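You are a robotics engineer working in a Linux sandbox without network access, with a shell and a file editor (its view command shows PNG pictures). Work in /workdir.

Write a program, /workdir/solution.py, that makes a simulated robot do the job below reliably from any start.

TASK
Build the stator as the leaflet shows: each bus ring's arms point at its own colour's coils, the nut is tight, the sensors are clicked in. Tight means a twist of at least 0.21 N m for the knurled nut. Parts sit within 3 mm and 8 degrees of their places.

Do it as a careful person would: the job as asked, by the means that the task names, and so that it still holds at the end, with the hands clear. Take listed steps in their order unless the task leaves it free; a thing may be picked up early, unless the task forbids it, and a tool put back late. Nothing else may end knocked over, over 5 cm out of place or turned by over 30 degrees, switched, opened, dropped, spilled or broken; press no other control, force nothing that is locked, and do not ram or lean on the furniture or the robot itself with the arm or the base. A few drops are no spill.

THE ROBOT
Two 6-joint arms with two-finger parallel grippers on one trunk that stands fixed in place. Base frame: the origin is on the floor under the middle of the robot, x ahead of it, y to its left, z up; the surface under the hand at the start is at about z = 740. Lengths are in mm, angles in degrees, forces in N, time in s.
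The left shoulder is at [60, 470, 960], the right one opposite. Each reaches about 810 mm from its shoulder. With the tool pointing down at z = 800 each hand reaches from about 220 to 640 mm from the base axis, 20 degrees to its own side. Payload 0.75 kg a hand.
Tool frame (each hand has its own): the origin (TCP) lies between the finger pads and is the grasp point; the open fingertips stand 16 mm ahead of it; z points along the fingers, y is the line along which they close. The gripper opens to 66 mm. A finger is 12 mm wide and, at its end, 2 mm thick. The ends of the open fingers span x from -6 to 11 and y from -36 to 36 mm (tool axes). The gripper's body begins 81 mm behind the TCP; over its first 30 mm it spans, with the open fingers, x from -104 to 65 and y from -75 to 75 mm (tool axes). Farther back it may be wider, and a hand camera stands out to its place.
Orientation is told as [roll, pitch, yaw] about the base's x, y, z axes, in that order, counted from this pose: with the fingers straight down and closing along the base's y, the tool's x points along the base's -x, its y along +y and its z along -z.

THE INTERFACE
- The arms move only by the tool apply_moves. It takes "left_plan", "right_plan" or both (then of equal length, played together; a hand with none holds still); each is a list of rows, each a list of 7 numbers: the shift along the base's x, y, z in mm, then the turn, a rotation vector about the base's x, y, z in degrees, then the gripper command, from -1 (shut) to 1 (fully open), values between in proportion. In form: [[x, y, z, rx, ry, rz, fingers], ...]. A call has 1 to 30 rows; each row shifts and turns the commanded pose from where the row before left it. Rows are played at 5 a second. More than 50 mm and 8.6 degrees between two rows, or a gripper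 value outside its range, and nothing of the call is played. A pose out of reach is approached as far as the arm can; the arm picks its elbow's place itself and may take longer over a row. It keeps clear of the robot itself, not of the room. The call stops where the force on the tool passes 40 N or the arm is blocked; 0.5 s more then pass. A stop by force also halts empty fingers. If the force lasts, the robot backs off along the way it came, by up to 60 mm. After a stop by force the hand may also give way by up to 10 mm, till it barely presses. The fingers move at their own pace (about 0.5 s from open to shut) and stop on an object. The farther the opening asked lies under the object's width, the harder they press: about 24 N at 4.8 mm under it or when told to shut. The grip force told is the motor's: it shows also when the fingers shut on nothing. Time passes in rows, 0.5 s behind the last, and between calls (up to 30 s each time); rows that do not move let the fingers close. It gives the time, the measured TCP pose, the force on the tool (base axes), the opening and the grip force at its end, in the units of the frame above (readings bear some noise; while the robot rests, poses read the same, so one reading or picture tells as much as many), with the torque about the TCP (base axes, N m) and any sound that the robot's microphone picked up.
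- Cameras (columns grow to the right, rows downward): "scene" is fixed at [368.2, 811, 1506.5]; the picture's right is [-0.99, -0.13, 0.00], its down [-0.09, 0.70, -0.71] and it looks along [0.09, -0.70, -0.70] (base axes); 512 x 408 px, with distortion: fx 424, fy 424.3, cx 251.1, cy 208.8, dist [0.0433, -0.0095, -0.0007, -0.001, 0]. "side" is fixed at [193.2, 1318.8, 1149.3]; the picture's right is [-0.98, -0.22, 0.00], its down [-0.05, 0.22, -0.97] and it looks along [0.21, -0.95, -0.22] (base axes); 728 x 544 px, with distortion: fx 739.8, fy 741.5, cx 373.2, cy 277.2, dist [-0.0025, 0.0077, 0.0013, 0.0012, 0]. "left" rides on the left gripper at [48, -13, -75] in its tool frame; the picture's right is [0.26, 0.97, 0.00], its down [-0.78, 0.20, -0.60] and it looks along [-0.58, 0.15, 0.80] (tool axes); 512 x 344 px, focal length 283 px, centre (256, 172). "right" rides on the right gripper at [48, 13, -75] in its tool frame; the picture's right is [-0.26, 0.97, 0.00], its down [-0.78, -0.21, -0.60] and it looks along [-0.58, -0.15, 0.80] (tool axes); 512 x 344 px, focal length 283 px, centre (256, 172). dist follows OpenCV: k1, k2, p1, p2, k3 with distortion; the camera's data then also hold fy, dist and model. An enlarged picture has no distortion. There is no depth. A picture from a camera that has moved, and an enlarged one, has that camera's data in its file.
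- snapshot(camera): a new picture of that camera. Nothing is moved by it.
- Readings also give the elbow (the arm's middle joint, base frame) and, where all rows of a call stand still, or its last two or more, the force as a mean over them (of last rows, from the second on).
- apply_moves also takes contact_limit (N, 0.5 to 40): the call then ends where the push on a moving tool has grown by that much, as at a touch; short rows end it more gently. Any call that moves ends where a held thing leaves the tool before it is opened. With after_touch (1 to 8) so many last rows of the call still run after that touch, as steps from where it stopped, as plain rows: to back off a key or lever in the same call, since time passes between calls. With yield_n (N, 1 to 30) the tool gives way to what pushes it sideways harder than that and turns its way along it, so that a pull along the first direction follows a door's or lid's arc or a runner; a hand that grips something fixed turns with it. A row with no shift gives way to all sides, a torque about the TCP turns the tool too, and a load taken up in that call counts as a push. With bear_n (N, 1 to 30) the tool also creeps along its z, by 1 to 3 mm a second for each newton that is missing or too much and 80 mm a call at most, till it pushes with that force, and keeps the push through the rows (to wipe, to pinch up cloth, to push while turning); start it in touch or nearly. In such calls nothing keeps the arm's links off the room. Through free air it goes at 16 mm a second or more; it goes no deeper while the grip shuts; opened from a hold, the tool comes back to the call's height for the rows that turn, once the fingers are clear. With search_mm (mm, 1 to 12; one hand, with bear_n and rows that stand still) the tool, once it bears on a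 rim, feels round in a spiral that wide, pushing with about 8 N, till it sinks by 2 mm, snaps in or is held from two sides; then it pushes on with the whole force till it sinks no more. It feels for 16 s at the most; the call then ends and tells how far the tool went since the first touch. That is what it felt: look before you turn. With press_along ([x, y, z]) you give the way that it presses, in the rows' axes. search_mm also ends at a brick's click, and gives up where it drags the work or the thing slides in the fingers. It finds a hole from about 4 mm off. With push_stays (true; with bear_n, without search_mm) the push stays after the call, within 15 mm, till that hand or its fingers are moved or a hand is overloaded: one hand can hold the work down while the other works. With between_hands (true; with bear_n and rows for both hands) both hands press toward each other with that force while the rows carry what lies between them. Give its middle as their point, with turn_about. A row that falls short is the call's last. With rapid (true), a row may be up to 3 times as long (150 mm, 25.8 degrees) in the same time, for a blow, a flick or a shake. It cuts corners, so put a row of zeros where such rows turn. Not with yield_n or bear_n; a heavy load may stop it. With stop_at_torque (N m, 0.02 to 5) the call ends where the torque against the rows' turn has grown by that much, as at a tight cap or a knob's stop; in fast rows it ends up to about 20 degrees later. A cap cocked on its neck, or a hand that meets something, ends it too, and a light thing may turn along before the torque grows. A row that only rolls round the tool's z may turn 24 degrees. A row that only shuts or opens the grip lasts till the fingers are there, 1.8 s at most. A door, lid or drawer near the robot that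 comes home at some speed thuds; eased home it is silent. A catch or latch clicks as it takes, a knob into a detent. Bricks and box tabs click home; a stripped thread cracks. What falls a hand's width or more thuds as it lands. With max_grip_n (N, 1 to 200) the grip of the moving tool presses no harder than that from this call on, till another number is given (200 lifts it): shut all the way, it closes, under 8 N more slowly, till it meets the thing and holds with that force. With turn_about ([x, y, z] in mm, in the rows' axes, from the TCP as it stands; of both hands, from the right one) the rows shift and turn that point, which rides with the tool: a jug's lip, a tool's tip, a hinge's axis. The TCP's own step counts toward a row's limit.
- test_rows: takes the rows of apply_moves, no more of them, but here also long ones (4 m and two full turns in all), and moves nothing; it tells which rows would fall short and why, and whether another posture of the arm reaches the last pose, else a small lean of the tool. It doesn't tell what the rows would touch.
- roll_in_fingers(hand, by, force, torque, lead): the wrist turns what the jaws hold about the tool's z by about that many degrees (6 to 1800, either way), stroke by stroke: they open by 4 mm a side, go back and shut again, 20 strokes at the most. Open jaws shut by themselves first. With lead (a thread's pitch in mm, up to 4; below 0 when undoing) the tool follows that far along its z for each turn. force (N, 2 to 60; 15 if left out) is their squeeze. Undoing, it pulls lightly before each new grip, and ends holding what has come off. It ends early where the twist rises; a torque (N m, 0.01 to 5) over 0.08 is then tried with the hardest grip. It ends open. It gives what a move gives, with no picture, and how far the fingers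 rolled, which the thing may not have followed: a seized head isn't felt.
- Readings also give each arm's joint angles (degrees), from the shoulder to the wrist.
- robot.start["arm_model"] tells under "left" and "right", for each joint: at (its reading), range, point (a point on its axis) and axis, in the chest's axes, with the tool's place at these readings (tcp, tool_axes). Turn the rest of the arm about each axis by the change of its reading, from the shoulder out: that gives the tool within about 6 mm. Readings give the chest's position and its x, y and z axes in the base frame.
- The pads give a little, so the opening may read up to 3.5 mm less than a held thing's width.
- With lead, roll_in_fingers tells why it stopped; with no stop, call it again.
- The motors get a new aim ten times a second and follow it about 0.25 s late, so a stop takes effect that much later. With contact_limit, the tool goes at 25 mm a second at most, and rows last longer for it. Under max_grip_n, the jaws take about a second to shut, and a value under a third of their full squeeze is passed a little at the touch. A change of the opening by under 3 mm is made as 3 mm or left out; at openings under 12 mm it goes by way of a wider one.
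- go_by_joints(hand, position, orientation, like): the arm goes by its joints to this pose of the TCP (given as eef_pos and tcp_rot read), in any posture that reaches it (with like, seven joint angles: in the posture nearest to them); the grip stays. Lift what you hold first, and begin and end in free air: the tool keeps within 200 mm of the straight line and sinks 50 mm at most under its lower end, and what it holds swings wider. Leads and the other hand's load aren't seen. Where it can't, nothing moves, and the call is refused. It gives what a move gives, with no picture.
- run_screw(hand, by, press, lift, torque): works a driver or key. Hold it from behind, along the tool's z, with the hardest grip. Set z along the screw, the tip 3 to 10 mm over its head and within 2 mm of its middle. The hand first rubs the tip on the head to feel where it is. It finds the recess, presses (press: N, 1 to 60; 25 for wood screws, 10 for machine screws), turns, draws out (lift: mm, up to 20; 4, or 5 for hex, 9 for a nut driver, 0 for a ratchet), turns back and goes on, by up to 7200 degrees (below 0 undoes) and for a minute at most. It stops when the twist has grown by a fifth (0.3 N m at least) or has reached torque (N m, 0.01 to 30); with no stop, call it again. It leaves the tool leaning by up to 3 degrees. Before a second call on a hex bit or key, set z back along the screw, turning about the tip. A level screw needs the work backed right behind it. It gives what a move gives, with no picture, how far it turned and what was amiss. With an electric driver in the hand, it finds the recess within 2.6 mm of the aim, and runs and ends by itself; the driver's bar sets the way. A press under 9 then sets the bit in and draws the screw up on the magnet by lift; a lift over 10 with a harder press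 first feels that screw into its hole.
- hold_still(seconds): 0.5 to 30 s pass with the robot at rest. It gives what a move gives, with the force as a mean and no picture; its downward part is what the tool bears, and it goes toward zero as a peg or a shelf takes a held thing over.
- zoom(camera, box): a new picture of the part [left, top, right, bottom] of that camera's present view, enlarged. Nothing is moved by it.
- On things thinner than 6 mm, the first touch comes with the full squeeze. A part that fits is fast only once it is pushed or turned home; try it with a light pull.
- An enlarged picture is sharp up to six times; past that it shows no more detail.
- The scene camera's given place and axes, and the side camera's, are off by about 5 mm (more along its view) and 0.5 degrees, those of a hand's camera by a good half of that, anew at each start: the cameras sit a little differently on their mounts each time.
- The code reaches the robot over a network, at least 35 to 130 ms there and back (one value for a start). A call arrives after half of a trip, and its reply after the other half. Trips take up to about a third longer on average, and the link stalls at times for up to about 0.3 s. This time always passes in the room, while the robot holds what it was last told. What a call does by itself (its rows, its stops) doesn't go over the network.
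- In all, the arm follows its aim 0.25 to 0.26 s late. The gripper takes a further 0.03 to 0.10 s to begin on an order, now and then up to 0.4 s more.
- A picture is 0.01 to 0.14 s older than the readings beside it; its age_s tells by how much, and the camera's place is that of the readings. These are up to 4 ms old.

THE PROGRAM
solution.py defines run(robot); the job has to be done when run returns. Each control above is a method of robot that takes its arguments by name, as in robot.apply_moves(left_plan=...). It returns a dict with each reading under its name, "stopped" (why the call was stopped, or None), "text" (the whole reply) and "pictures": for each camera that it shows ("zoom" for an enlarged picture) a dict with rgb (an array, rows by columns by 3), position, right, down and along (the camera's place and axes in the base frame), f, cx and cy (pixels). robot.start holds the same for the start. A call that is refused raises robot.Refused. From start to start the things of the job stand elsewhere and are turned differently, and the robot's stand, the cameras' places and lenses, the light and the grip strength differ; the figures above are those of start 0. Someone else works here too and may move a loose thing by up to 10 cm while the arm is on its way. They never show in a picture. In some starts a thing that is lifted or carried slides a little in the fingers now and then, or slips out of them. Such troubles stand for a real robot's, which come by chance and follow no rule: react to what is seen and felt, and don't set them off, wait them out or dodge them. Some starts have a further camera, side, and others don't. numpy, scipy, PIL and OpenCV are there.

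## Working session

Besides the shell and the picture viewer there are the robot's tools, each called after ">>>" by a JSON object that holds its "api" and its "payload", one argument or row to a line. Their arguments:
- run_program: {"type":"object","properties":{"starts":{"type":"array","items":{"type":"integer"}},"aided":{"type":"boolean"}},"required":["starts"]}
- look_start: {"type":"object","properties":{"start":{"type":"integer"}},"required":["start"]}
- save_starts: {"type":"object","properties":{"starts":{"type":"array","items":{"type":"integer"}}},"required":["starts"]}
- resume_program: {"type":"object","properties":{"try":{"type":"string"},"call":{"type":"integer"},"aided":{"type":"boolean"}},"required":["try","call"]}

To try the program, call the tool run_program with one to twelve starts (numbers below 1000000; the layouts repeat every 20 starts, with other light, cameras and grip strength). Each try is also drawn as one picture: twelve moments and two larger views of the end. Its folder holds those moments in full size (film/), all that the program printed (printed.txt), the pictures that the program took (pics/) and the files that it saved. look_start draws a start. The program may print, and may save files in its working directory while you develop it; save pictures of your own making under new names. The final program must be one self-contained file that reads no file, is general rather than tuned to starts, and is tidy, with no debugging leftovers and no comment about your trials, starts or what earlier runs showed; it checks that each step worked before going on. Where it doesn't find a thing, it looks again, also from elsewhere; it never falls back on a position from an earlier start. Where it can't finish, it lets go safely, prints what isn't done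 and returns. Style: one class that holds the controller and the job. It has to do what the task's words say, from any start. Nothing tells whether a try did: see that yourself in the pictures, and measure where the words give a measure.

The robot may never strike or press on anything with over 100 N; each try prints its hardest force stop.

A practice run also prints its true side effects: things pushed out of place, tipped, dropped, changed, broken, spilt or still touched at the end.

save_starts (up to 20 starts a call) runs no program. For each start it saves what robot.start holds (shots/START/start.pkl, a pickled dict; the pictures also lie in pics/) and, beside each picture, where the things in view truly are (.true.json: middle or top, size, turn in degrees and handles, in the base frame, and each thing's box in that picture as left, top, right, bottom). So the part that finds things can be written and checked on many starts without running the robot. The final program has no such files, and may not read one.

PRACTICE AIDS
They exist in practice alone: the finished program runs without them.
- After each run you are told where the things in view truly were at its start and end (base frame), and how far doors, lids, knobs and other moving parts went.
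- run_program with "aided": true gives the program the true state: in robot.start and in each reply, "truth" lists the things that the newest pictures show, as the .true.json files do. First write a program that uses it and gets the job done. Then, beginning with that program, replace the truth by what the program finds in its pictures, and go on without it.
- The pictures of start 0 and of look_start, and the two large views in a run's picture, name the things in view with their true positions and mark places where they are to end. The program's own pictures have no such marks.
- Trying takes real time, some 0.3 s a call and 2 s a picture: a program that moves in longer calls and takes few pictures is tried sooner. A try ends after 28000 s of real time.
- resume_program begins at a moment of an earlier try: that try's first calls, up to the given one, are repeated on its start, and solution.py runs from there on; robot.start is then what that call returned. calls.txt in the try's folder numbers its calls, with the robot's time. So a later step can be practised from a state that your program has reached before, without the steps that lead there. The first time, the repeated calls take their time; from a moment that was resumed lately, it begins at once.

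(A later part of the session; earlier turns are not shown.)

>>> {"api": "run_program", "payload": {
  "starts": [78,77,80,81,82,83,84,85,86,87,88,89]
}}

```text
start 78: the program ran to its end; ended at 1126 s after 709 calls; force stops 0; side effects: none; picture: runs/031_start78/film.png
truly, at the start (base frame, mm): stator back iron middle [514.0, 238.0, 789.0], turned -91.0 degrees; red coil middle [447.0, 412.0, 752.0], turned 180.0 degrees; red coil middle [527.0, -4.0, 752.0], turned -165.0 degrees; yellow coil middle [300.0, 371.0, 752.0], turned 1.0 degrees; yellow coil middle [341.0, 4.0, 752.0], turned 93.0 degrees; blue coil middle [494.0, 614.0, 752.0], turned -134.0 degrees; blue coil middle [364.0, -123.0, 752.0], turned -132.0 degrees; red coil middle [336.0, 465.0, 752.0], turned -99.0 degrees; red coil middle [457.0, -81.0, 752.0], turned 44.0 degrees; yellow coil middle [412.0, 520.0, 752.0], turned 62.0 degrees; yellow coil middle [309.0, 132.0, 752.0], turned -61.0 degrees; blue coil middle [395.0, 622.0, 752.0], turned 8.0 degrees; blue coil middle [487.0, 77.0, 752.0], turned -58.0 degrees; red bus ring middle [693.0, 475.0, 744.0], turned -83.0 degrees; yellow bus ring middle [541.0, 521.0, 744.0], turned -114.0 degrees; blue bus ring middle [567.0, 409.0, 744.0], turned -115.0 degrees
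truly, at the end (base frame, mm): stator back iron middle [481.0, 268.0, 789.0], turned -88.0 degrees; red coil middle [436.0, 283.0, 766.0], turned 77.0 degrees; red coil middle [561.0, 255.0, 766.0], turned -103.0 degrees; yellow coil middle [542.0, 315.0, 766.0], turned -43.0 degrees; yellow coil middle [485.0, 207.0, 766.0], turned 167.0 degrees; blue coil middle [517.0, 208.0, 766.0], turned -163.0 degrees; blue coil middle [452.0, 312.0, 766.0], turned 47.0 degrees; red coil middle [438.0, 250.0, 766.0], turned 107.0 degrees; red coil middle [559.0, 288.0, 766.0], turned -73.0 degrees; yellow coil middle [455.0, 222.0, 766.0], turned 137.0 degrees; yellow coil middle [512.0, 330.0, 766.0], turned -13.0 degrees; blue coil middle [544.0, 225.0, 766.0], turned -133.0 degrees; blue coil middle [480.0, 330.0, 766.0], turned 17.0 degrees; red bus ring middle [499.0, 269.0, 787.0], turned -90.0 degrees; yellow bus ring middle [499.0, 269.0, 796.0], turned -31.0 degrees; blue bus ring middle [499.0, 269.0, 805.0], turned 28.0 degrees
The stator is built.
END seated 20 pics 110 cpu 159

start 77: the program ran to its end; ended at 1146 s after 733 calls; force stops 0; side effects: none; picture: runs/031_start77/film.png
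truly, at the start (base frame, mm): stator back iron middle [462.0, 235.0, 789.0], turned -93.0 degrees; red coil middle [443.0, 404.0, 752.0], turned -72.0 degrees; red coil middle [457.0, 0.0, 752.0], turned 76.0 degrees; yellow coil middle [301.0, 374.0, 752.0], turned 133.0 degrees; yellow coil middle [303.0, -4.0, 752.0], turned -79.0 degrees; blue coil middle [464.0, 671.0, 752.0], turned 146.0 degrees; blue coil middle [433.0, -170.0, 752.0], turned 56.0 degrees; red coil middle [324.0, 487.0, 752.0], turned -139.0 degrees; red coil middle [433.0, -71.0, 752.0], turned -116.0 degrees; yellow coil middle [474.0, 498.0, 752.0], turned 80.0 degrees; yellow coil middle [386.0, 62.0, 752.0], turned -109.0 degrees; blue coil middle [435.0, 565.0, 752.0], turned -6.0 degrees; blue coil middle [511.0, 69.0, 752.0], turned 106.0 degrees; red bus ring middle [584.0, 489.0, 744.0], turned 65.0 degrees; yellow bus ring middle [610.0, 623.0, 744.0], turned 134.0 degrees; blue bus ring middle [595.0, 385.0, 744.0], turned 93.0 degrees
truly, at the end (base frame, mm): stator back iron middle [462.0, 235.0, 789.0], turned -93.0 degrees; red coil middle [419.0, 254.0, 766.0], turned 72.0 degrees; red coil middle [540.0, 215.0, 766.0], turned -108.0 degrees; yellow coil middle [433.0, 192.0, 766.0], turned 132.0 degrees; yellow coil middle [498.0, 294.0, 766.0], turned -18.0 degrees; blue coil middle [522.0, 187.0, 766.0], turned -137.0 degrees; blue coil middle [437.0, 281.0, 766.0], turned 42.0 degrees; red coil middle [417.0, 221.0, 766.0], turned 102.0 degrees; red coil middle [542.0, 248.0, 766.0], turned -78.0 degrees; yellow coil middle [460.0, 174.0, 766.0], turned 162.0 degrees; yellow coil middle [527.0, 277.0, 766.0], turned -47.0 degrees; blue coil middle [493.0, 172.0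, 766.0], turned -167.0 degrees; blue coil middle [466.0, 296.0, 766.0], turned 12.0 degrees; red bus ring middle [480.0, 234.0, 787.0], turned 86.0 degrees; yellow bus ring middle [480.0, 234.0, 796.0], turned -35.0 degrees; blue bus ring middle [480.0, 234.0, 805.0], turned 24.0 degrees
 378.4   TROUBLE stopped in row 1 (left hand): the held thing left the tool; the commanded pose is now the mea
The stator is built.
END seated 20 pics 110 cpu 177

start 80: the program ran to its end; ended at 1140 s after 734 calls; force stops 0; side effects: none; picture: runs/031_start80/film.png
truly, at the start (base frame, mm): stator back iron middle [528.0, 38.0, 789.0], turned -98.0 degrees; red coil middle [425.0, 252.0, 752.0], turned 91.0 degrees; red coil middle [458.0, -210.0, 752.0], turned 95.0 degrees; yellow coil middle [307.0, 183.0, 752.0], turned 138.0 degrees; yellow coil middle [379.0, -202.0, 752.0], turned -89.0 degrees; blue coil middle [528.0, 401.0, 752.0], turned -104.0 degrees; blue coil middle [369.0, -303.0, 752.0], turned 118.0 degrees; red coil middle [318.0, 298.0, 752.0], turned -95.0 degrees; red coil middle [445.0, -297.0, 752.0], turned -19.0 degrees; yellow coil middle [404.0, 340.0, 752.0], turned 170.0 degrees; yellow coil middle [353.0, -75.0, 752.0], turned -173.0 degrees; blue coil middle [428.0, 421.0, 752.0], turned -152.0 degrees; blue coil middle [489.0, -135.0, 752.0], turned 18.0 degrees; red bus ring middle [582.0, 296.0, 744.0], turned -109.0 degrees; yellow bus ring middle [656.0, 436.0, 744.0], turned -163.0 degrees; blue bus ring middle [528.0, 196.0, 744.0], turned 92.0 degrees
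truly, at the end (base frame, mm): stator back iron middle [407.0, 119.0, 789.0], turned -95.0 degrees; red coil middle [366.0, 139.0, 766.0], turned 71.0 degrees; red coil middle [485.0, 96.0, 766.0], turned -110.0 degrees; yellow coil middle [404.0, 58.0, 766.0], turned 160.0 degrees; yellow coil middle [446.0, 177.0, 766.0], turned -20.0 degrees; blue coil middle [437.0, 55.0, 766.0], turned -170.0 degrees; blue coil middle [384.0, 166.0, 766.0], turned 40.0 degrees; red coil middle [363.0, 106.0, 766.0], turned 101.0 degrees; red coil middle [488.0, 128.0, 766.0], turned -80.0 degrees; yellow coil middle [377.0, 77.0, 766.0], turned 130.0 degrees; yellow coil middle [474.0, 158.0, 766.0], turned -50.0 degrees; blue coil middle [466.0, 69.0, 766.0], turned -140.0 degrees; blue coil middle [414.0, 180.0, 766.0], turned 11.0 degrees; red bus ring middle [425.0, 118.0, 787.0], turned -97.0 degrees; yellow bus ring middle [425.0, 117.0, 796.0], turned -37.0 degrees; blue bus ring middle [425.0, 117.0, 805.0], turned 22.0 degrees
The stator is built.
END seated 20 pics 112 cpu 123

start 81: the program ran to its end; ended at 1191 s after 757 calls; force stops 0; side effects: none; picture: runs/031_start81/film.png
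truly, at the start (base frame, mm): stator back iron middle [430.0, 140.0, 789.0], turned -90.0 degrees; red coil middle [451.0, 305.0, 752.0], turned 176.0 degrees; red coil middle [413.0, -99.0, 752.0], turned 67.0 degrees; yellow coil middle [353.0, 330.0, 752.0], turned 83.0 degrees; yellow coil middle [290.0, -96.0, 752.0], turned -22.0 degrees; blue coil middle [435.0, 495.0, 752.0], turned 55.0 degrees; blue coil middle [324.0, -268.0, 752.0], turned 161.0 degrees; red coil middle [287.0, 402.0, 752.0], turned -139.0 degrees; red coil middle [348.0, -172.0, 752.0], turned -104.0 degrees; yellow coil middle [424.0, 402.0, 752.0], turned -88.0 degrees; yellow coil middle [277.0, 31.0, 752.0], turned 10.0 degrees; blue coil middle [383.0, 575.0, 752.0], turned 112.0 degrees; blue coil middle [483.0, -19.0, 752.0], turned 64.0 degrees; red bus ring middle [626.0, 419.0, 744.0], turned 120.0 degrees; yellow bus ring middle [661.0, 561.0, 744.0], turned 168.0 degrees; blue bus ring middle [566.0, 303.0, 744.0], turned -176.0 degrees
truly, at the end (base frame, mm): stator back iron middle [430.0, 140.0, 789.0], turned -90.0 degrees; red coil middle [386.0, 157.0, 766.0], turned 75.0 degrees; red coil middle [386.0, 124.0, 766.0], turned 105.0 degrees; yellow coil middle [431.0, 79.0, 766.0], turned 165.0 degrees; yellow coil middle [403.0, 96.0, 766.0], turned 135.0 degrees; blue coil middle [464.0, 79.0, 766.0], turned -165.0 degrees; blue coil middle [403.0, 185.0, 766.0], turned 45.0 degrees; red coil middle [509.0, 124.0, 766.0], turned -105.0 degrees; red coil middle [509.0, 157.0, 766.0], turned -75.0 degrees; yellow coil middle [493.0, 185.0, 766.0], turned -45.0 degrees; yellow coil middle [465.0, 201.0, 766.0], turned -15.0 degrees; blue coil middle [493.0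, 96.0, 766.0], turned -135.0 degrees; blue coil middle [432.0, 201.0, 766.0], turned 15.0 degrees; red bus ring middle [448.0, 140.0, 787.0], turned -92.0 degrees; yellow bus ring middle [448.0, 140.0, 796.0], turned -32.0 degrees; blue bus ring middle [448.0, 140.0, 805.0], turned 26.0 degrees
1091.9   TROUBLE there is no way to take the sensor
The stator is built.
END seated 20 pics 113 cpu 164

start 82: the program ran to its end; ended at 1072 s after 680 calls; force stops 0; side effects: none; picture: runs/031_start82/film.png
truly, at the start (base frame, mm): stator back iron middle [475.0, 161.0, 789.0], turned 93.0 degrees; red coil middle [427.0, 356.0, 752.0], turned 48.0 degrees; red coil middle [516.0, 3.0, 752.0], turned -77.0 degrees; yellow coil middle [320.0, 246.0, 752.0], turned -91.0 degrees; yellow coil middle [313.0, -72.0, 752.0], turned -88.0 degrees; blue coil middle [402.0, 527.0, 752.0], turned -113.0 degrees; blue coil middle [283.0, -176.0, 752.0], turned 86.0 degrees; red coil middle [333.0, 383.0, 752.0], turned -62.0 degrees; red coil middle [416.0, -52.0, 752.0], turned -87.0 degrees; yellow coil middle [417.0, 443.0, 752.0], turned 80.0 degrees; yellow coil middle [311.0, -2.0, 752.0], turned -83.0 degrees; blue coil middle [325.0, 568.0, 752.0], turned 164.0 degrees; blue coil middle [420.0, 16.0, 752.0], turned -89.0 degrees; red bus ring middle [549.0, 462.0, 744.0], turned -71.0 degrees; yellow bus ring middle [497.0, 619.0, 744.0], turned 15.0 degrees; blue bus ring middle [545.0, 364.0, 744.0], turned -104.0 degrees
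truly, at the end (base frame, mm): stator back iron middle [427.0, 200.0, 789.0], turned 91.0 degrees; red coil middle [470.0, 217.0, 766.0], turned -74.0 degrees; red coil middle [348.0, 216.0, 766.0], turned 76.0 degrees; yellow coil middle [453.0, 245.0, 766.0], turned -44.0 degrees; yellow coil middle [365.0, 155.0, 766.0], turned 136.0 degrees; blue coil middle [364.0, 245.0, 766.0], turned 46.0 degrees; blue coil middle [455.0, 156.0, 766.0], turned -134.0 degrees; red coil middle [471.0, 185.0, 766.0], turned -104.0 degrees; red coil middle [349.0, 183.0, 766.0], turned 106.0 degrees; yellow coil middle [394.0, 139.0, 766.0], turned 166.0 degrees; yellow coil middle [425.0, 262.0, 766.0], turned -14.0 degrees; blue coil middle [427.0, 140.0, 766.0], turned -164.0 degrees; blue coil middle [392.0, 261.0, 766.0], turned 16.0 degrees; red bus ring middle [410.0, 200.0, 787.0], turned -91.0 degrees; yellow bus ring middle [409.0, 200.0, 796.0], turned -32.0 degrees; blue bus ring middle [409.0, 200.0, 805.0], turned -153.0 degrees
The stator is built.
END seated 20 pics 103 cpu 124

start 83: the program ran to its end; ended at 1568 s after 837 calls; force stops 0; side effects: none; picture: runs/031_start83/film.png
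truly, at the start (base frame, mm): stator back iron middle [455.0, 136.0, 789.0], turned -92.0 degrees; red coil middle [464.0, 307.0, 752.0], turned -72.0 degrees; red coil middle [552.0, -3.0, 752.0], turned 76.0 degrees; yellow coil middle [299.0, 305.0, 752.0], turned -99.0 degrees; yellow coil middle [455.0, -121.0, 752.0], turned -64.0 degrees; blue coil middle [471.0, 464.0, 752.0], turned -111.0 degrees; blue coil middle [362.0, -263.0, 752.0], turned 28.0 degrees; red coil middle [373.0, 418.0, 752.0], turned -63.0 degrees; red coil middle [360.0, -120.0, 752.0], turned -105.0 degrees; yellow coil middle [444.0, 384.0, 752.0], turned 110.0 degrees; yellow coil middle [379.0, -18.0, 752.0], turned -88.0 degrees; blue coil middle [477.0, 550.0, 752.0], turned -152.0 degrees; blue coil middle [450.0, -38.0, 752.0], turned -70.0 degrees; red bus ring middle [577.0, 417.0, 744.0], turned -79.0 degrees; yellow bus ring middle [650.0, 545.0, 744.0], turned -113.0 degrees; blue bus ring middle [592.0, 287.0, 744.0], turned -108.0 degrees
truly, at the end (base frame, mm): stator back iron middle [432.0, 160.0, 789.0], turned -89.0 degrees; red coil middle [388.0, 176.0, 766.0], turned 76.0 degrees; red coil middle [389.0, 142.0, 766.0], turned 106.0 degrees; yellow coil middle [494.0, 206.0, 766.0], turned -44.0 degrees; yellow coil middle [465.0, 222.0, 766.0], turned -14.0 degrees; blue coil middle [468.0, 99.0, 766.0], turned -164.0 degrees; blue coil middle [404.0, 204.0, 766.0], turned 46.0 degrees; red coil middle [511.0, 145.0, 766.0], turned -104.0 degrees; red coil middle [511.0, 178.0, 766.0], turned -74.0 degrees; yellow coil middle [434.0, 99.0, 766.0], turned 166.0 degrees; yellow coil middle [406.0, 115.0, 766.0], turned 136.0 degrees; blue coil middle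 [495.0, 116.0, 766.0], turned -133.0 degrees; blue coil middle [432.0, 222.0, 766.0], turned 16.0 degrees; red bus ring middle [450.0, 160.0, 787.0], turned 89.0 degrees; yellow bus ring middle [450.0, 160.0, 796.0], turned -32.0 degrees; blue bus ring middle [450.0, 160.0, 805.0], turned -153.0 degrees
 543.5   TROUBLE the grip missed
Not fitted: 1 x sensor
END seated 19 pics 194 cpu 380

start 84: the program ran to its end; ended at 1091 s after 697 calls; force stops 0; side effects: none; picture: runs/031_start84/film.png
truly, at the start (base frame, mm): stator back iron middle [435.0, 204.0, 789.0], turned -89.0 degrees; red coil middle [409.0, 350.0, 752.0], turned -79.0 degrees; red coil middle [509.0, 47.0, 752.0], turned 116.0 degrees; yellow coil middle [280.0, 366.0, 752.0], turned -102.0 degrees; yellow coil middle [390.0, -76.0, 752.0], turned 11.0 degrees; blue coil middle [383.0, 561.0, 752.0], turned 25.0 degrees; blue coil middle [326.0, -148.0, 752.0], turned 79.0 degrees; red coil middle [337.0, 460.0, 752.0], turned 90.0 degrees; red coil middle [412.0, -195.0, 752.0], turned -106.0 degrees; yellow coil middle [415.0, 478.0, 752.0], turned 110.0 degrees; yellow coil middle [325.0, 24.0, 752.0], turned -107.0 degrees; blue coil middle [391.0, 640.0, 752.0], turned 127.0 degrees; blue coil middle [421.0, 42.0, 752.0], turned -50.0 degrees; red bus ring middle [541.0, 450.0, 744.0], turned -99.0 degrees; yellow bus ring middle [583.0, 560.0, 744.0], turned -116.0 degrees; blue bus ring middle [520.0, 349.0, 744.0], turned -84.0 degrees
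truly, at the end (base frame, mm): stator back iron middle [435.0, 205.0, 789.0], turned -89.0 degrees; red coil middle [391.0, 221.0, 766.0], turned 76.0 degrees; red coil middle [514.0, 190.0, 766.0], turned -104.0 degrees; yellow coil middle [409.0, 159.0, 766.0], turned 136.0 degrees; yellow coil middle [468.0, 267.0, 766.0], turned -14.0 degrees; blue coil middle [498.0, 161.0, 766.0], turned -134.0 degrees; blue coil middle [407.0, 249.0, 766.0], turned 46.0 degrees; red coil middle [392.0, 188.0, 766.0], turned 106.0 degrees; red coil middle [513.0, 223.0, 766.0], turned -74.0 degrees; yellow coil middle [496.0, 250.0, 766.0], turned -44.0 degrees; yellow coil middle [437.0, 144.0, 766.0], turned 166.0 degrees; blue coil middle [435.0, 266.0, 766.0], turned 16.0 degrees; blue coil middle [471.0, 144.0, 766.0], turned -164.0 degrees; red bus ring middle [453.0, 205.0, 787.0], turned 89.0 degrees; yellow bus ring middle [453.0, 205.0, 796.0], turned -32.0 degrees; blue bus ring middle [453.0, 205.0, 805.0], turned -153.0 degrees
The stator is built.
END seated 20 pics 103 cpu 135

start 85: the program ran to its end; ended at 1112 s after 737 calls; force stops 0; side effects: none; picture: runs/031_start85/film.png
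truly, at the start (base frame, mm): stator back iron middle [541.0, 117.0, 789.0], turned 94.0 degrees; red coil middle [462.0, 268.0, 752.0], turned -59.0 degrees; red coil middle [469.0, -117.0, 752.0], turned 132.0 degrees; yellow coil middle [364.0, 286.0, 752.0], turned -63.0 degrees; yellow coil middle [317.0, -154.0, 752.0], turned -167.0 degrees; blue coil middle [449.0, 592.0, 752.0], turned -132.0 degrees; blue coil middle [336.0, -228.0, 752.0], turned 35.0 degrees; red coil middle [362.0, 367.0, 752.0], turned -115.0 degrees; red coil middle [424.0, -200.0, 752.0], turned 39.0 degrees; yellow coil middle [435.0, 408.0, 752.0], turned -88.0 degrees; yellow coil middle [330.0, 67.0, 752.0], turned -97.0 degrees; blue coil middle [468.0, 518.0, 752.0], turned 71.0 degrees; blue coil middle [396.0, -45.0, 752.0], turned -80.0 degrees; red bus ring middle [597.0, 409.0, 744.0], turned -77.0 degrees; yellow bus ring middle [734.0, 513.0, 744.0], turned 32.0 degrees; blue bus ring middle [608.0, 309.0, 744.0], turned -88.0 degrees
truly, at the end (base frame, mm): stator back iron middle [414.0, 152.0, 789.0], turned 92.0 degrees; red coil middle [458.0, 138.0, 766.0], turned -103.0 degrees; red coil middle [334.0, 165.0, 766.0], turned 78.0 degrees; yellow coil middle [438.0, 198.0, 766.0], turned -43.0 degrees; yellow coil middle [353.0, 104.0, 766.0], turned 138.0 degrees; blue coil middle [377.0, 212.0, 766.0], turned 17.0 degrees; blue coil middle [443.0, 108.0, 766.0], turned -132.0 degrees; red coil middle [456.0, 170.0, 766.0], turned -73.0 degrees; red coil middle [335.0, 132.0, 766.0], turned 107.0 degrees; yellow coil middle [410.0, 213.0, 766.0], turned -13.0 degrees; yellow coil middle [382.0, 89.0, 766.0], turned 167.0 degrees; blue coil middle [349.0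, 194.0, 766.0], turned 48.0 degrees; blue coil middle [415.0, 90.0, 766.0], turned -163.0 degrees; red bus ring middle [396.0, 151.0, 787.0], turned -90.0 degrees; yellow bus ring middle [396.0, 151.0, 796.0], turned -31.0 degrees; blue bus ring middle [396.0, 151.0, 805.0], turned -151.0 degrees
The stator is built.
END seated 20 pics 111 cpu 136

start 86: the program ran to its end; ended at 1266 s after 824 calls; force stops 0; side effects: none; picture: runs/031_start86/film.png
truly, at the start (base frame, mm): stator back iron middle [463.0, 36.0, 789.0], turned -88.0 degrees; red coil middle [477.0, 222.0, 752.0], turned -94.0 degrees; red coil middle [482.0, -182.0, 752.0], turned 93.0 degrees; yellow coil middle [310.0, 143.0, 752.0], turned -88.0 degrees; yellow coil middle [305.0, -89.0, 752.0], turned 71.0 degrees; blue coil middle [456.0, 415.0, 752.0], turned -76.0 degrees; blue coil middle [419.0, -371.0, 752.0], turned 92.0 degrees; red coil middle [318.0, 249.0, 752.0], turned 48.0 degrees; red coil middle [490.0, -272.0, 752.0], turned -120.0 degrees; yellow coil middle [516.0, 300.0, 752.0], turned 114.0 degrees; yellow coil middle [358.0, -160.0, 752.0], turned -89.0 degrees; blue coil middle [315.0, 349.0, 752.0], turned -92.0 degrees; blue coil middle [474.0, -107.0, 752.0], turned -27.0 degrees; red bus ring middle [617.0, 374.0, 744.0], turned 117.0 degrees; yellow bus ring middle [675.0, 485.0, 744.0], turned 111.0 degrees; blue bus ring middle [600.0, 182.0, 744.0], turned -101.0 degrees
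truly, at the end (base frame, mm): stator back iron middle [409.0, 92.0, 789.0], turned -85.0 degrees; red coil middle [364.0, 104.0, 766.0], turned 81.0 degrees; red coil middle [368.0, 72.0, 766.0], turned 110.0 degrees; yellow coil middle [416.0, 31.0, 766.0], turned 171.0 degrees; yellow coil middle [387.0, 45.0, 766.0], turned 141.0 degrees; blue coil middle [449.0, 34.0, 766.0], turned -160.0 degrees; blue coil middle [476.0, 53.0, 766.0], turned -130.0 degrees; red coil middle [490.0, 83.0, 766.0], turned -99.0 degrees; red coil middle [486.0, 116.0, 766.0], turned -70.0 degrees; yellow coil middle [467.0, 142.0, 766.0], turned -40.0 degrees; yellow coil middle [437.0, 156.0, 766.0], turned -10.0 degrees; blue coil middle [405.0, 153.0, 766.0], turned 20.0 degrees; blue coil middle [378.0, 134.0, 766.0], turned 51.0 degrees; red bus ring middle [427.0, 93.0, 787.0], turned -86.0 degrees; yellow bus ring middle [427.0, 93.0, 796.0], turned -27.0 degrees; blue bus ring middle [427.0, 93.0, 805.0], turned 32.0 degrees
1046.2   TROUBLE the fingers did not get round the part
The stator is built.
END seated 20 pics 130 cpu 157

start 87: the program ran to its end; ended at 1138 s after 750 calls; force stops 0; side effects: none; picture: runs/031_start87/film.png
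truly, at the start (base frame, mm): stator back iron middle [466.0, 79.0, 789.0], turned -89.0 degrees; red coil middle [442.0, 226.0, 752.0], turned 43.0 degrees; red coil middle [552.0, -143.0, 752.0], turned -144.0 degrees; yellow coil middle [353.0, 228.0, 752.0], turned -101.0 degrees; yellow coil middle [308.0, -99.0, 752.0], turned -82.0 degrees; blue coil middle [510.0, 440.0, 752.0], turned -57.0 degrees; blue coil middle [355.0, -250.0, 752.0], turned 50.0 degrees; red coil middle [336.0, 380.0, 752.0], turned -178.0 degrees; red coil middle [433.0, -161.0, 752.0], turned -50.0 degrees; yellow coil middle [435.0, 316.0, 752.0], turned 126.0 degrees; yellow coil middle [297.0, 11.0, 752.0], turned 67.0 degrees; blue coil middle [421.0, 516.0, 752.0], turned 94.0 degrees; blue coil middle [464.0, -67.0, 752.0], turned -144.0 degrees; red bus ring middle [607.0, 347.0, 744.0], turned -111.0 degrees; yellow bus ring middle [552.0, 540.0, 744.0], turned 90.0 degrees; blue bus ring middle [560.0, 240.0, 744.0], turned 57.0 degrees
truly, at the end (base frame, mm): stator back iron middle [386.0, 107.0, 789.0], turned -89.0 degrees; red coil middle [342.0, 122.0, 766.0], turned 77.0 degrees; red coil middle [464.0, 125.0, 766.0], turned -74.0 degrees; yellow coil middle [360.0, 62.0, 766.0], turned 136.0 degrees; yellow coil middle [447.0, 153.0, 766.0], turned -44.0 degrees; blue coil middle [421.0, 47.0, 766.0], turned -164.0 degrees; blue coil middle [358.0, 151.0, 766.0], turned 46.0 degrees; red coil middle [343.0, 89.0, 766.0], turned 106.0 degrees; red coil middle [465.0, 92.0, 766.0], turned -104.0 degrees; yellow coil middle [388.0, 46.0, 766.0], turned 166.0 degrees; yellow coil middle [419.0, 169.0, 766.0], turned -14.0 degrees; blue coil middle [449.0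, 63.0, 766.0], turned -134.0 degrees; blue coil middle [386.0, 168.0, 766.0], turned 16.0 degrees; red bus ring middle [404.0, 107.0, 787.0], turned -91.0 degrees; yellow bus ring middle [404.0, 107.0, 796.0], turned -32.0 degrees; blue bus ring middle [404.0, 107.0, 805.0], turned 27.0 degrees
 447.1   TROUBLE stopped in row 7 (left hand): the held thing left the tool; the commanded pose is now the mea
The stator is built.
END seated 20 pics 112 cpu 115

start 88: the program ran to its end; ended at 1196 s after 749 calls; force stops 0; side effects: none; picture: runs/031_start88/film.png
truly, at the start (base frame, mm): stator back iron middle [491.0, 46.0, 789.0], turned -89.0 degrees; red coil middle [461.0, 202.0, 752.0], turned -111.0 degrees; red coil middle [497.0, -184.0, 752.0], turned 72.0 degrees; yellow coil middle [334.0, 115.0, 752.0], turned 138.0 degrees; yellow coil middle [401.0, -248.0, 752.0], turned 37.0 degrees; blue coil middle [455.0, 406.0, 752.0], turned 65.0 degrees; blue coil middle [306.0, -344.0, 752.0], turned -30.0 degrees; red coil middle [381.0, 246.0, 752.0], turned 151.0 degrees; red coil middle [327.0, -199.0, 752.0], turned -101.0 degrees; yellow coil middle [431.0, 324.0, 752.0], turned 111.0 degrees; yellow coil middle [302.0, 17.0, 752.0], turned -126.0 degrees; blue coil middle [349.0, 460.0, 752.0], turned -86.0 degrees; blue coil middle [519.0, -97.0, 752.0], turned 97.0 degrees; red bus ring middle [609.0, 322.0, 744.0], turned -72.0 degrees; yellow bus ring middle [599.0, 493.0, 744.0], turned 140.0 degrees; blue bus ring middle [595.0, 196.0, 744.0], turned -78.0 degrees
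truly, at the end (base frame, mm): stator back iron middle [400.0, 136.0, 789.0], turned -83.0 degrees; red coil middle [355.0, 146.0, 766.0], turned 83.0 degrees; red coil middle [481.0, 130.0, 766.0], turned -98.0 degrees; yellow coil middle [427.0, 201.0, 766.0], turned -8.0 degrees; yellow coil middle [379.0, 88.0, 766.0], turned 142.0 degrees; blue coil middle [469.0, 100.0, 766.0], turned -128.0 degrees; blue coil middle [368.0, 177.0, 766.0], turned 53.0 degrees; red coil middle [359.0, 114.0, 766.0], turned 112.0 degrees; red coil middle [477.0, 162.0, 766.0], turned -67.0 degrees; yellow coil middle [456.0, 188.0, 766.0], turned -38.0 degrees; yellow coil middle [410.0, 76.0, 766.0], turned 172.0 degrees; blue coil middle [442.0, 79.0, 766.0], turned -157.0 degrees; blue coil middle [395.0, 197.0, 766.0], turned 22.0 degrees; red bus ring middle [418.0, 138.0, 787.0], turned 95.0 degrees; yellow bus ring middle [418.0, 138.0, 796.0], turned -26.0 degrees; blue bus ring middle [418.0, 138.0, 805.0], turned -147.0 degrees
 770.0   TROUBLE the part has shifted in the fingers
The stator is built.
END seated 20 pics 123 cpu 147

start 89: the program ran to its end; ended at 1233 s after 767 calls; force stops 0; side effects: none; picture: runs/031_start89/film.png
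truly, at the start (base frame, mm): stator back iron middle [511.0, 166.0, 789.0], turned -91.0 degrees; red coil middle [456.0, 305.0, 752.0], turned -71.0 degrees; red coil middle [449.0, -106.0, 752.0], turned 104.0 degrees; yellow coil middle [307.0, 273.0, 752.0], turned -100.0 degrees; yellow coil middle [317.0, -72.0, 752.0], turned -124.0 degrees; blue coil middle [536.0, 584.0, 752.0], turned 23.0 degrees; blue coil middle [340.0, -160.0, 752.0], turned 58.0 degrees; red coil middle [327.0, 367.0, 752.0], turned 174.0 degrees; red coil middle [487.0, -196.0, 752.0], turned -10.0 degrees; yellow coil middle [469.0, 433.0, 752.0], turned -97.0 degrees; yellow coil middle [393.0, -4.0, 752.0], turned -113.0 degrees; blue coil middle [400.0, 458.0, 752.0], turned 101.0 degrees; blue coil middle [533.0, -3.0, 752.0], turned 142.0 degrees; red bus ring middle [720.0, 348.0, 744.0], turned 67.0 degrees; yellow bus ring middle [584.0, 411.0, 744.0], turned -142.0 degrees; blue bus ring middle [568.0, 310.0, 744.0], turned -87.0 degrees
truly, at the end (base frame, mm): stator back iron middle [421.0, 151.0, 789.0], turned -93.0 degrees; red coil middle [378.0, 171.0, 766.0], turned 72.0 degrees; red coil middle [499.0, 131.0, 766.0], turned -108.0 degrees; yellow coil middle [418.0, 91.0, 766.0], turned 162.0 degrees; yellow coil middle [391.0, 109.0, 766.0], turned 132.0 degrees; blue coil middle [480.0, 103.0, 766.0], turned -139.0 degrees; blue coil middle [396.0, 198.0, 766.0], turned 42.0 degrees; red coil middle [376.0, 138.0, 766.0], turned 102.0 degrees; red coil middle [501.0, 163.0, 766.0], turned -78.0 degrees; yellow coil middle [486.0, 193.0, 766.0], turned -48.0 degrees; yellow coil middle [458.0, 210.0, 766.0], turned -18.0 degrees; blue coil middle [452.0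, 88.0, 766.0], turned -168.0 degrees; blue coil middle [426.0, 212.0, 766.0], turned 12.0 degrees; red bus ring middle [439.0, 150.0, 787.0], turned 85.0 degrees; yellow bus ring middle [439.0, 150.0, 796.0], turned -36.0 degrees; blue bus ring middle [439.0, 150.0, 805.0], turned -157.0 degrees
 289.3   TROUBLE stopped in row 12 (left hand): the held thing left the tool; the commanded pose is now the me
 380.9   TROUBLE stopped in row 8 (left hand): the held thing left the tool; the commanded pose is now the mea
 738.4   TROUBLE stopped in row 3 (left hand): the held thing left the tool; the commanded pose is now the mea
The stator is built.
END seated 20 pics 121 cpu 161
```

```bash
cd /workdir; grep -n "sensor\|pocket\|holder" runs/031_start83/out.txt | grep -v "  view" | head -60; echo; grep -n "missing" runs/031_start83/out.txt | head -24 | cut -c1-220
```

```text
9:  26.1     discover 1 [ 584. -141.] sensor dark 0.53
10:  26.1     discover 1 [454. 101.] sensor dark 0.34
20:  26.1     discover 3 [ 512. -177.] sensor dark 1.00
21:  26.1     discover 3 [ 401. -181.] sensor dark 0.36
27:  26.1     discover 5 [ 543. -200.] holder dark 0.77
28:  26.1     pocket 5 -36 0.87 {'mat': 0.2, 'dark': 0.8}
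29:  26.1     pocket 5 0 0.87 {'mat': 0.2, 'dark': 0.8}
30:  26.1     pocket 5 36 0.84 {'mat': 0.24, 'dark': 0.76}
32:  26.1     discover 6 [ 394. -198.] sensor dark 0.66
34:  26.1     pocket 7 -36 0.67 {'mat': 1.0}
35:  26.1     pocket 7 0 0.67 {'mat': 1.0}
36:  26.1     pocket 7 36 0.67 {'mat': 1.0}
38:  26.1     discover 7 [ 464. -278.] sensor dark 0.67
122: 163.8     discover 23 [252. -68.] sensor dark 0.32
252: 400.7     pocket 49 -36 0.48 {'mat': 1.0}
253: 400.7     pocket 49 0 0.71 {'mat': 1.0}
254: 400.7     pocket 49 36 0.73 {'mat': 1.0}
279: 454.1     pocket 54 -36 0.47 {'mat': 1.0}
280: 454.1     pocket 54 0 0.48 {'mat': 1.0}
281: 454.1     pocket 54 36 0.47 {'mat': 1.0}
360: 607.2     pocket 72 36 0.72 {'mat': 1.0}
411: 731.1     discover 82 [249. 103.] sensor dark 0.54
433: 811.9     discover 86 [250. 102.] sensor dark 0.56
468: 881.0     pocket 89 0 0.94 {}
469: 881.0     pocket 89 36 0.81 {'mat': 0.82, 'dark': 0.18}
473: 881.0 HOP sensor#27 [253. 103. 745.] left cost 4.19 grasp 45 15.8 29.8 tilt 40 -> (array([380., -23., 745.]), 'up 0.0')
474: 891.0     sight 90 sensor#27 0.30 88 [ 1.4 -7.3  0.8 -1.7 -0.3  0.4] 45
476: 891.0     discover 90 [236. 100.] sensor dark -0.01 sensor dark 0.27 tumbled [274. 114. 767.] up [ 0.8 -0.1 -0.7]
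477: 897.9     discover 91 [553.  -1.] sensor dark 0.05 sensor dark 0.50 tumbled [537.  11. 774.] up [ 0.3 -0.1 -0.9]
481: 908.4     discover 92 [541.  15.] sensor dark -0.48 sensor dark -0.56 tumbled [561.  32. 761.] up [ 0.9 -0.  -0.5]
483: 908.4 HOP sensor#19 [ 376. -207.  745.] right cost 2.08 grasp 52 15.8 29.8 tilt 30 -> (array([320., -40., 740.]), 'up 1.0')
484: 922.0     sight 93 sensor#19 0.60 106 [ 1.7  0.9 -0.5  1.3 -1.3  1.7] 23
486: 922.0     discover 93 [ 386. -193.] sensor dark 0.52 sensor dark 0.53 tumbled [ 376. -206.  745.] up [ 1.  -0.1  0.1]
487: 929.6     shut right sensor#19 15.8 14.8 [-0.7 -0.3 -0.3  0.  -0.3  0.1]
488: 935.3     grip 94 sensor#19 0.79 82 [-1.2 -0.1  1.3 -0.4 -3.5 -2.5]
490: 937.8     down sensor#19 1 [ 1.7  0.2  1.8 -0.1 -0.3  0.2]
492: 940.7 HOP sensor#19 [322. -40. 740.] left cost 0.00 grasp 16 15.8 29.8 tilt 0 -> ('seat', array([112., -40.,  13.]))
493: 950.2     sight 95 sensor#19 0.95 82 [ 1.4 -0.4 -0.  -0.4  0.3  3.4] 2
495: 954.5     shut left sensor#19 15.8 14.8 [-0.9 -0.7 -3.5 -0.2  0.3  0.2]
496: 958.9     grip 96 sensor#19 0.84 61 [-0.4  0.   3.   0.4  1.  -0.1]
499: 960.1     aligned sensor#19 [ 0.4 -0.8  0.4 -0.1  0.2 -0.3]
506: 966.1     seated 97 sensor#19 0.84 74 [-0.2 -0.2  0.3 -0.3 -0.4 -0.4] 0.71
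508: 966.1 HOP sensor#21 [ 449. -276.  745.] right cost 2.14 grasp 52 15.8 29.8 tilt 30 -> (array([320., -40., 740.]), 'up 1.0')
509: 980.0     sight 98 sensor#21 0.67 90 [ 0.4 -0.8 -0.9 -0.7 -1.5 -0.2] 10
511: 980.0     discover 98 [ 453. -292.] sensor dark 0.56 sensor dark 0.54 tumbled [ 448. -276.  745.] up [1.  0.  0.1]
512: 987.8     shut right sensor#21 15.8 14.8 [ 1.5  1.6 -0.2  0.2  0.3 -0.2]
513: 995.6     grip 99 sensor#21 0.85 88 [-1.8 -0.1 -0.  -0.3 -1.  -2.2]
515: 998.3     down sensor#21 1 [ 2.  -0.2  1.4 -0.  -0.4 -0. ]
517:1001.3 HOP sensor#21 [322. -40. 740.] left cost 0.01 grasp 16 15.8 29.8 tilt 0 -> ('seat', array([112.,   0.,  13.]))
518:1010.3     pocket 100 36 0.62 {}
519:1010.3     sight 100 sensor#21 0.93 85 [ 1.4 -0.3  0.1 -0.6  0.5  3.4] 4
521:1013.8     shut left sensor#21 15.8 14.8 [-0.6 -1.5 -1.8  0.2 -0.1  0.4]
522:1017.7     grip 101 sensor#21 0.81 65 [ 0.3  0.4  0.6  0.9  0.8 -0.7]
525:1020.6     aligned sensor#21 [ 0.4  0.3  1.2  0.2  0.  -0.1]
533:1029.1     seated 102 sensor#21 0.80 71 [-0.1 -0.3  0.5 -0.4 -0.4  0.2] 0.71
535:1032.7     discover 103 [244. 266.] sensor dark 0.38 sensor dark 0.27 tumbled [244. 296. 764.] up [ 0.1 -0.9 -0.5]
536:1032.7     discover 103 [245. 234.] sensor dark 0.37
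537:1032.7     discover 103 [239. 306.] sensor dark 0.45
540:1038.6     discover 104 [243. 281.] sensor dark -0.30 sensor dark -0.00 tumbled [236. 244. 756.] up [ 0.6 -0.8 -0.2]
542:1044.8     discover 105 [594. 303.] sensor dark 0.23 sensor dark 0.49 tumbled [588. 297. 774.] up [ 0.3 -0.  -0.9]

11:  26.1   view 1 left tip [312.2  49.8 952.8] seen 7 missing [('stator', None), ('coil', 'red'), ('coil', 'yellow'), ('coil', 'blue'), ('ring', 'red'), ('ring', 'yellow'), ('ring', 'blue'), ('nut', None), ('sensor', No
17:  26.1   view 2 left tip [424.6 265.9 944.3] seen 5 missing [('coil', 'red'), ('coil', 'blue'), ('ring', 'red'), ('ring', 'yellow'), ('nut', None), ('sensor', None)]
22:  26.1   view 3 left tip [317.9  58.2 947.3] seen 9 missing [('coil', 'red'), ('coil', 'blue'), ('ring', 'red'), ('ring', 'yellow'), ('nut', None), ('sensor', None)]
26:  26.1   view 4 left tip [531.2 366.7 945.5] seen 7 missing [('coil', 'blue'), ('nut', None), ('sensor', None)]
31:  26.1   view 5 right tip [ 445.3 -251.7  936. ] seen 4 missing [('coil', 'blue'), ('nut', None), ('sensor', None)]
33:  26.1   view 6 right tip [ 415.9 -375.7  944. ] seen 2 missing [('coil', 'blue'), ('nut', None), ('sensor', None)]
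39:  26.1   view 7 right tip [ 317.8 -221.2  940.2] seen 6 missing [('coil', 'blue')]
40:  26.1   view 8 right tip [ 552.8 -591.4  942.6] seen 0 missing [('coil', 'blue')]
42:  43.1   view 9 left tip [310.4 536.  940.8] seen 3 missing []
46:  47.2   view 10 left tip [418.7 202.2 811.5] seen 1 missing []
50:  56.4   view 11 left tip [402.2 218.6 816. ] seen 2 missing []
54:  58.9   view 12 left tip [461.5 320.  793.2] seen 2 missing []
60:  69.4   view 13 left tip [390.  187.1 803.3] seen 5 missing []
67:  78.8   view 14 left tip [392.3 184.8 801.4] seen 4 missing [('coil', 'red')]
74:  84.2   view 15 left tip [364.1 430.5 794.4] seen 5 missing []
81:  95.0   view 16 left tip [516.  159.3 805.3] seen 6 missing []
90: 104.3   view 17 left tip [514.7 158.5 798.6] seen 5 missing [('coil', 'red')]
95: 113.6   view 18 right tip [549.3 -10.5 783.4] seen 2 missing []
98: 123.2   view 19 right tip [317.6  34.6 768.2] seen 4 missing []
105: 138.5   view 20 left tip [319.9  44.9 793.7] seen 4 missing []
110: 146.9   view 21 left tip [393.8 156.1 804.2] seen 5 missing []
116: 155.4   view 22 left tip [390.9 152.  796.1] seen 3 missing [('coil', 'red')]
123: 163.8   view 23 right tip [ 370.7 -112.3  797. ] seen 3 missing []
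126: 172.6   view 24 right tip [318.1  39.5 776.3] seen 1 missing []
```

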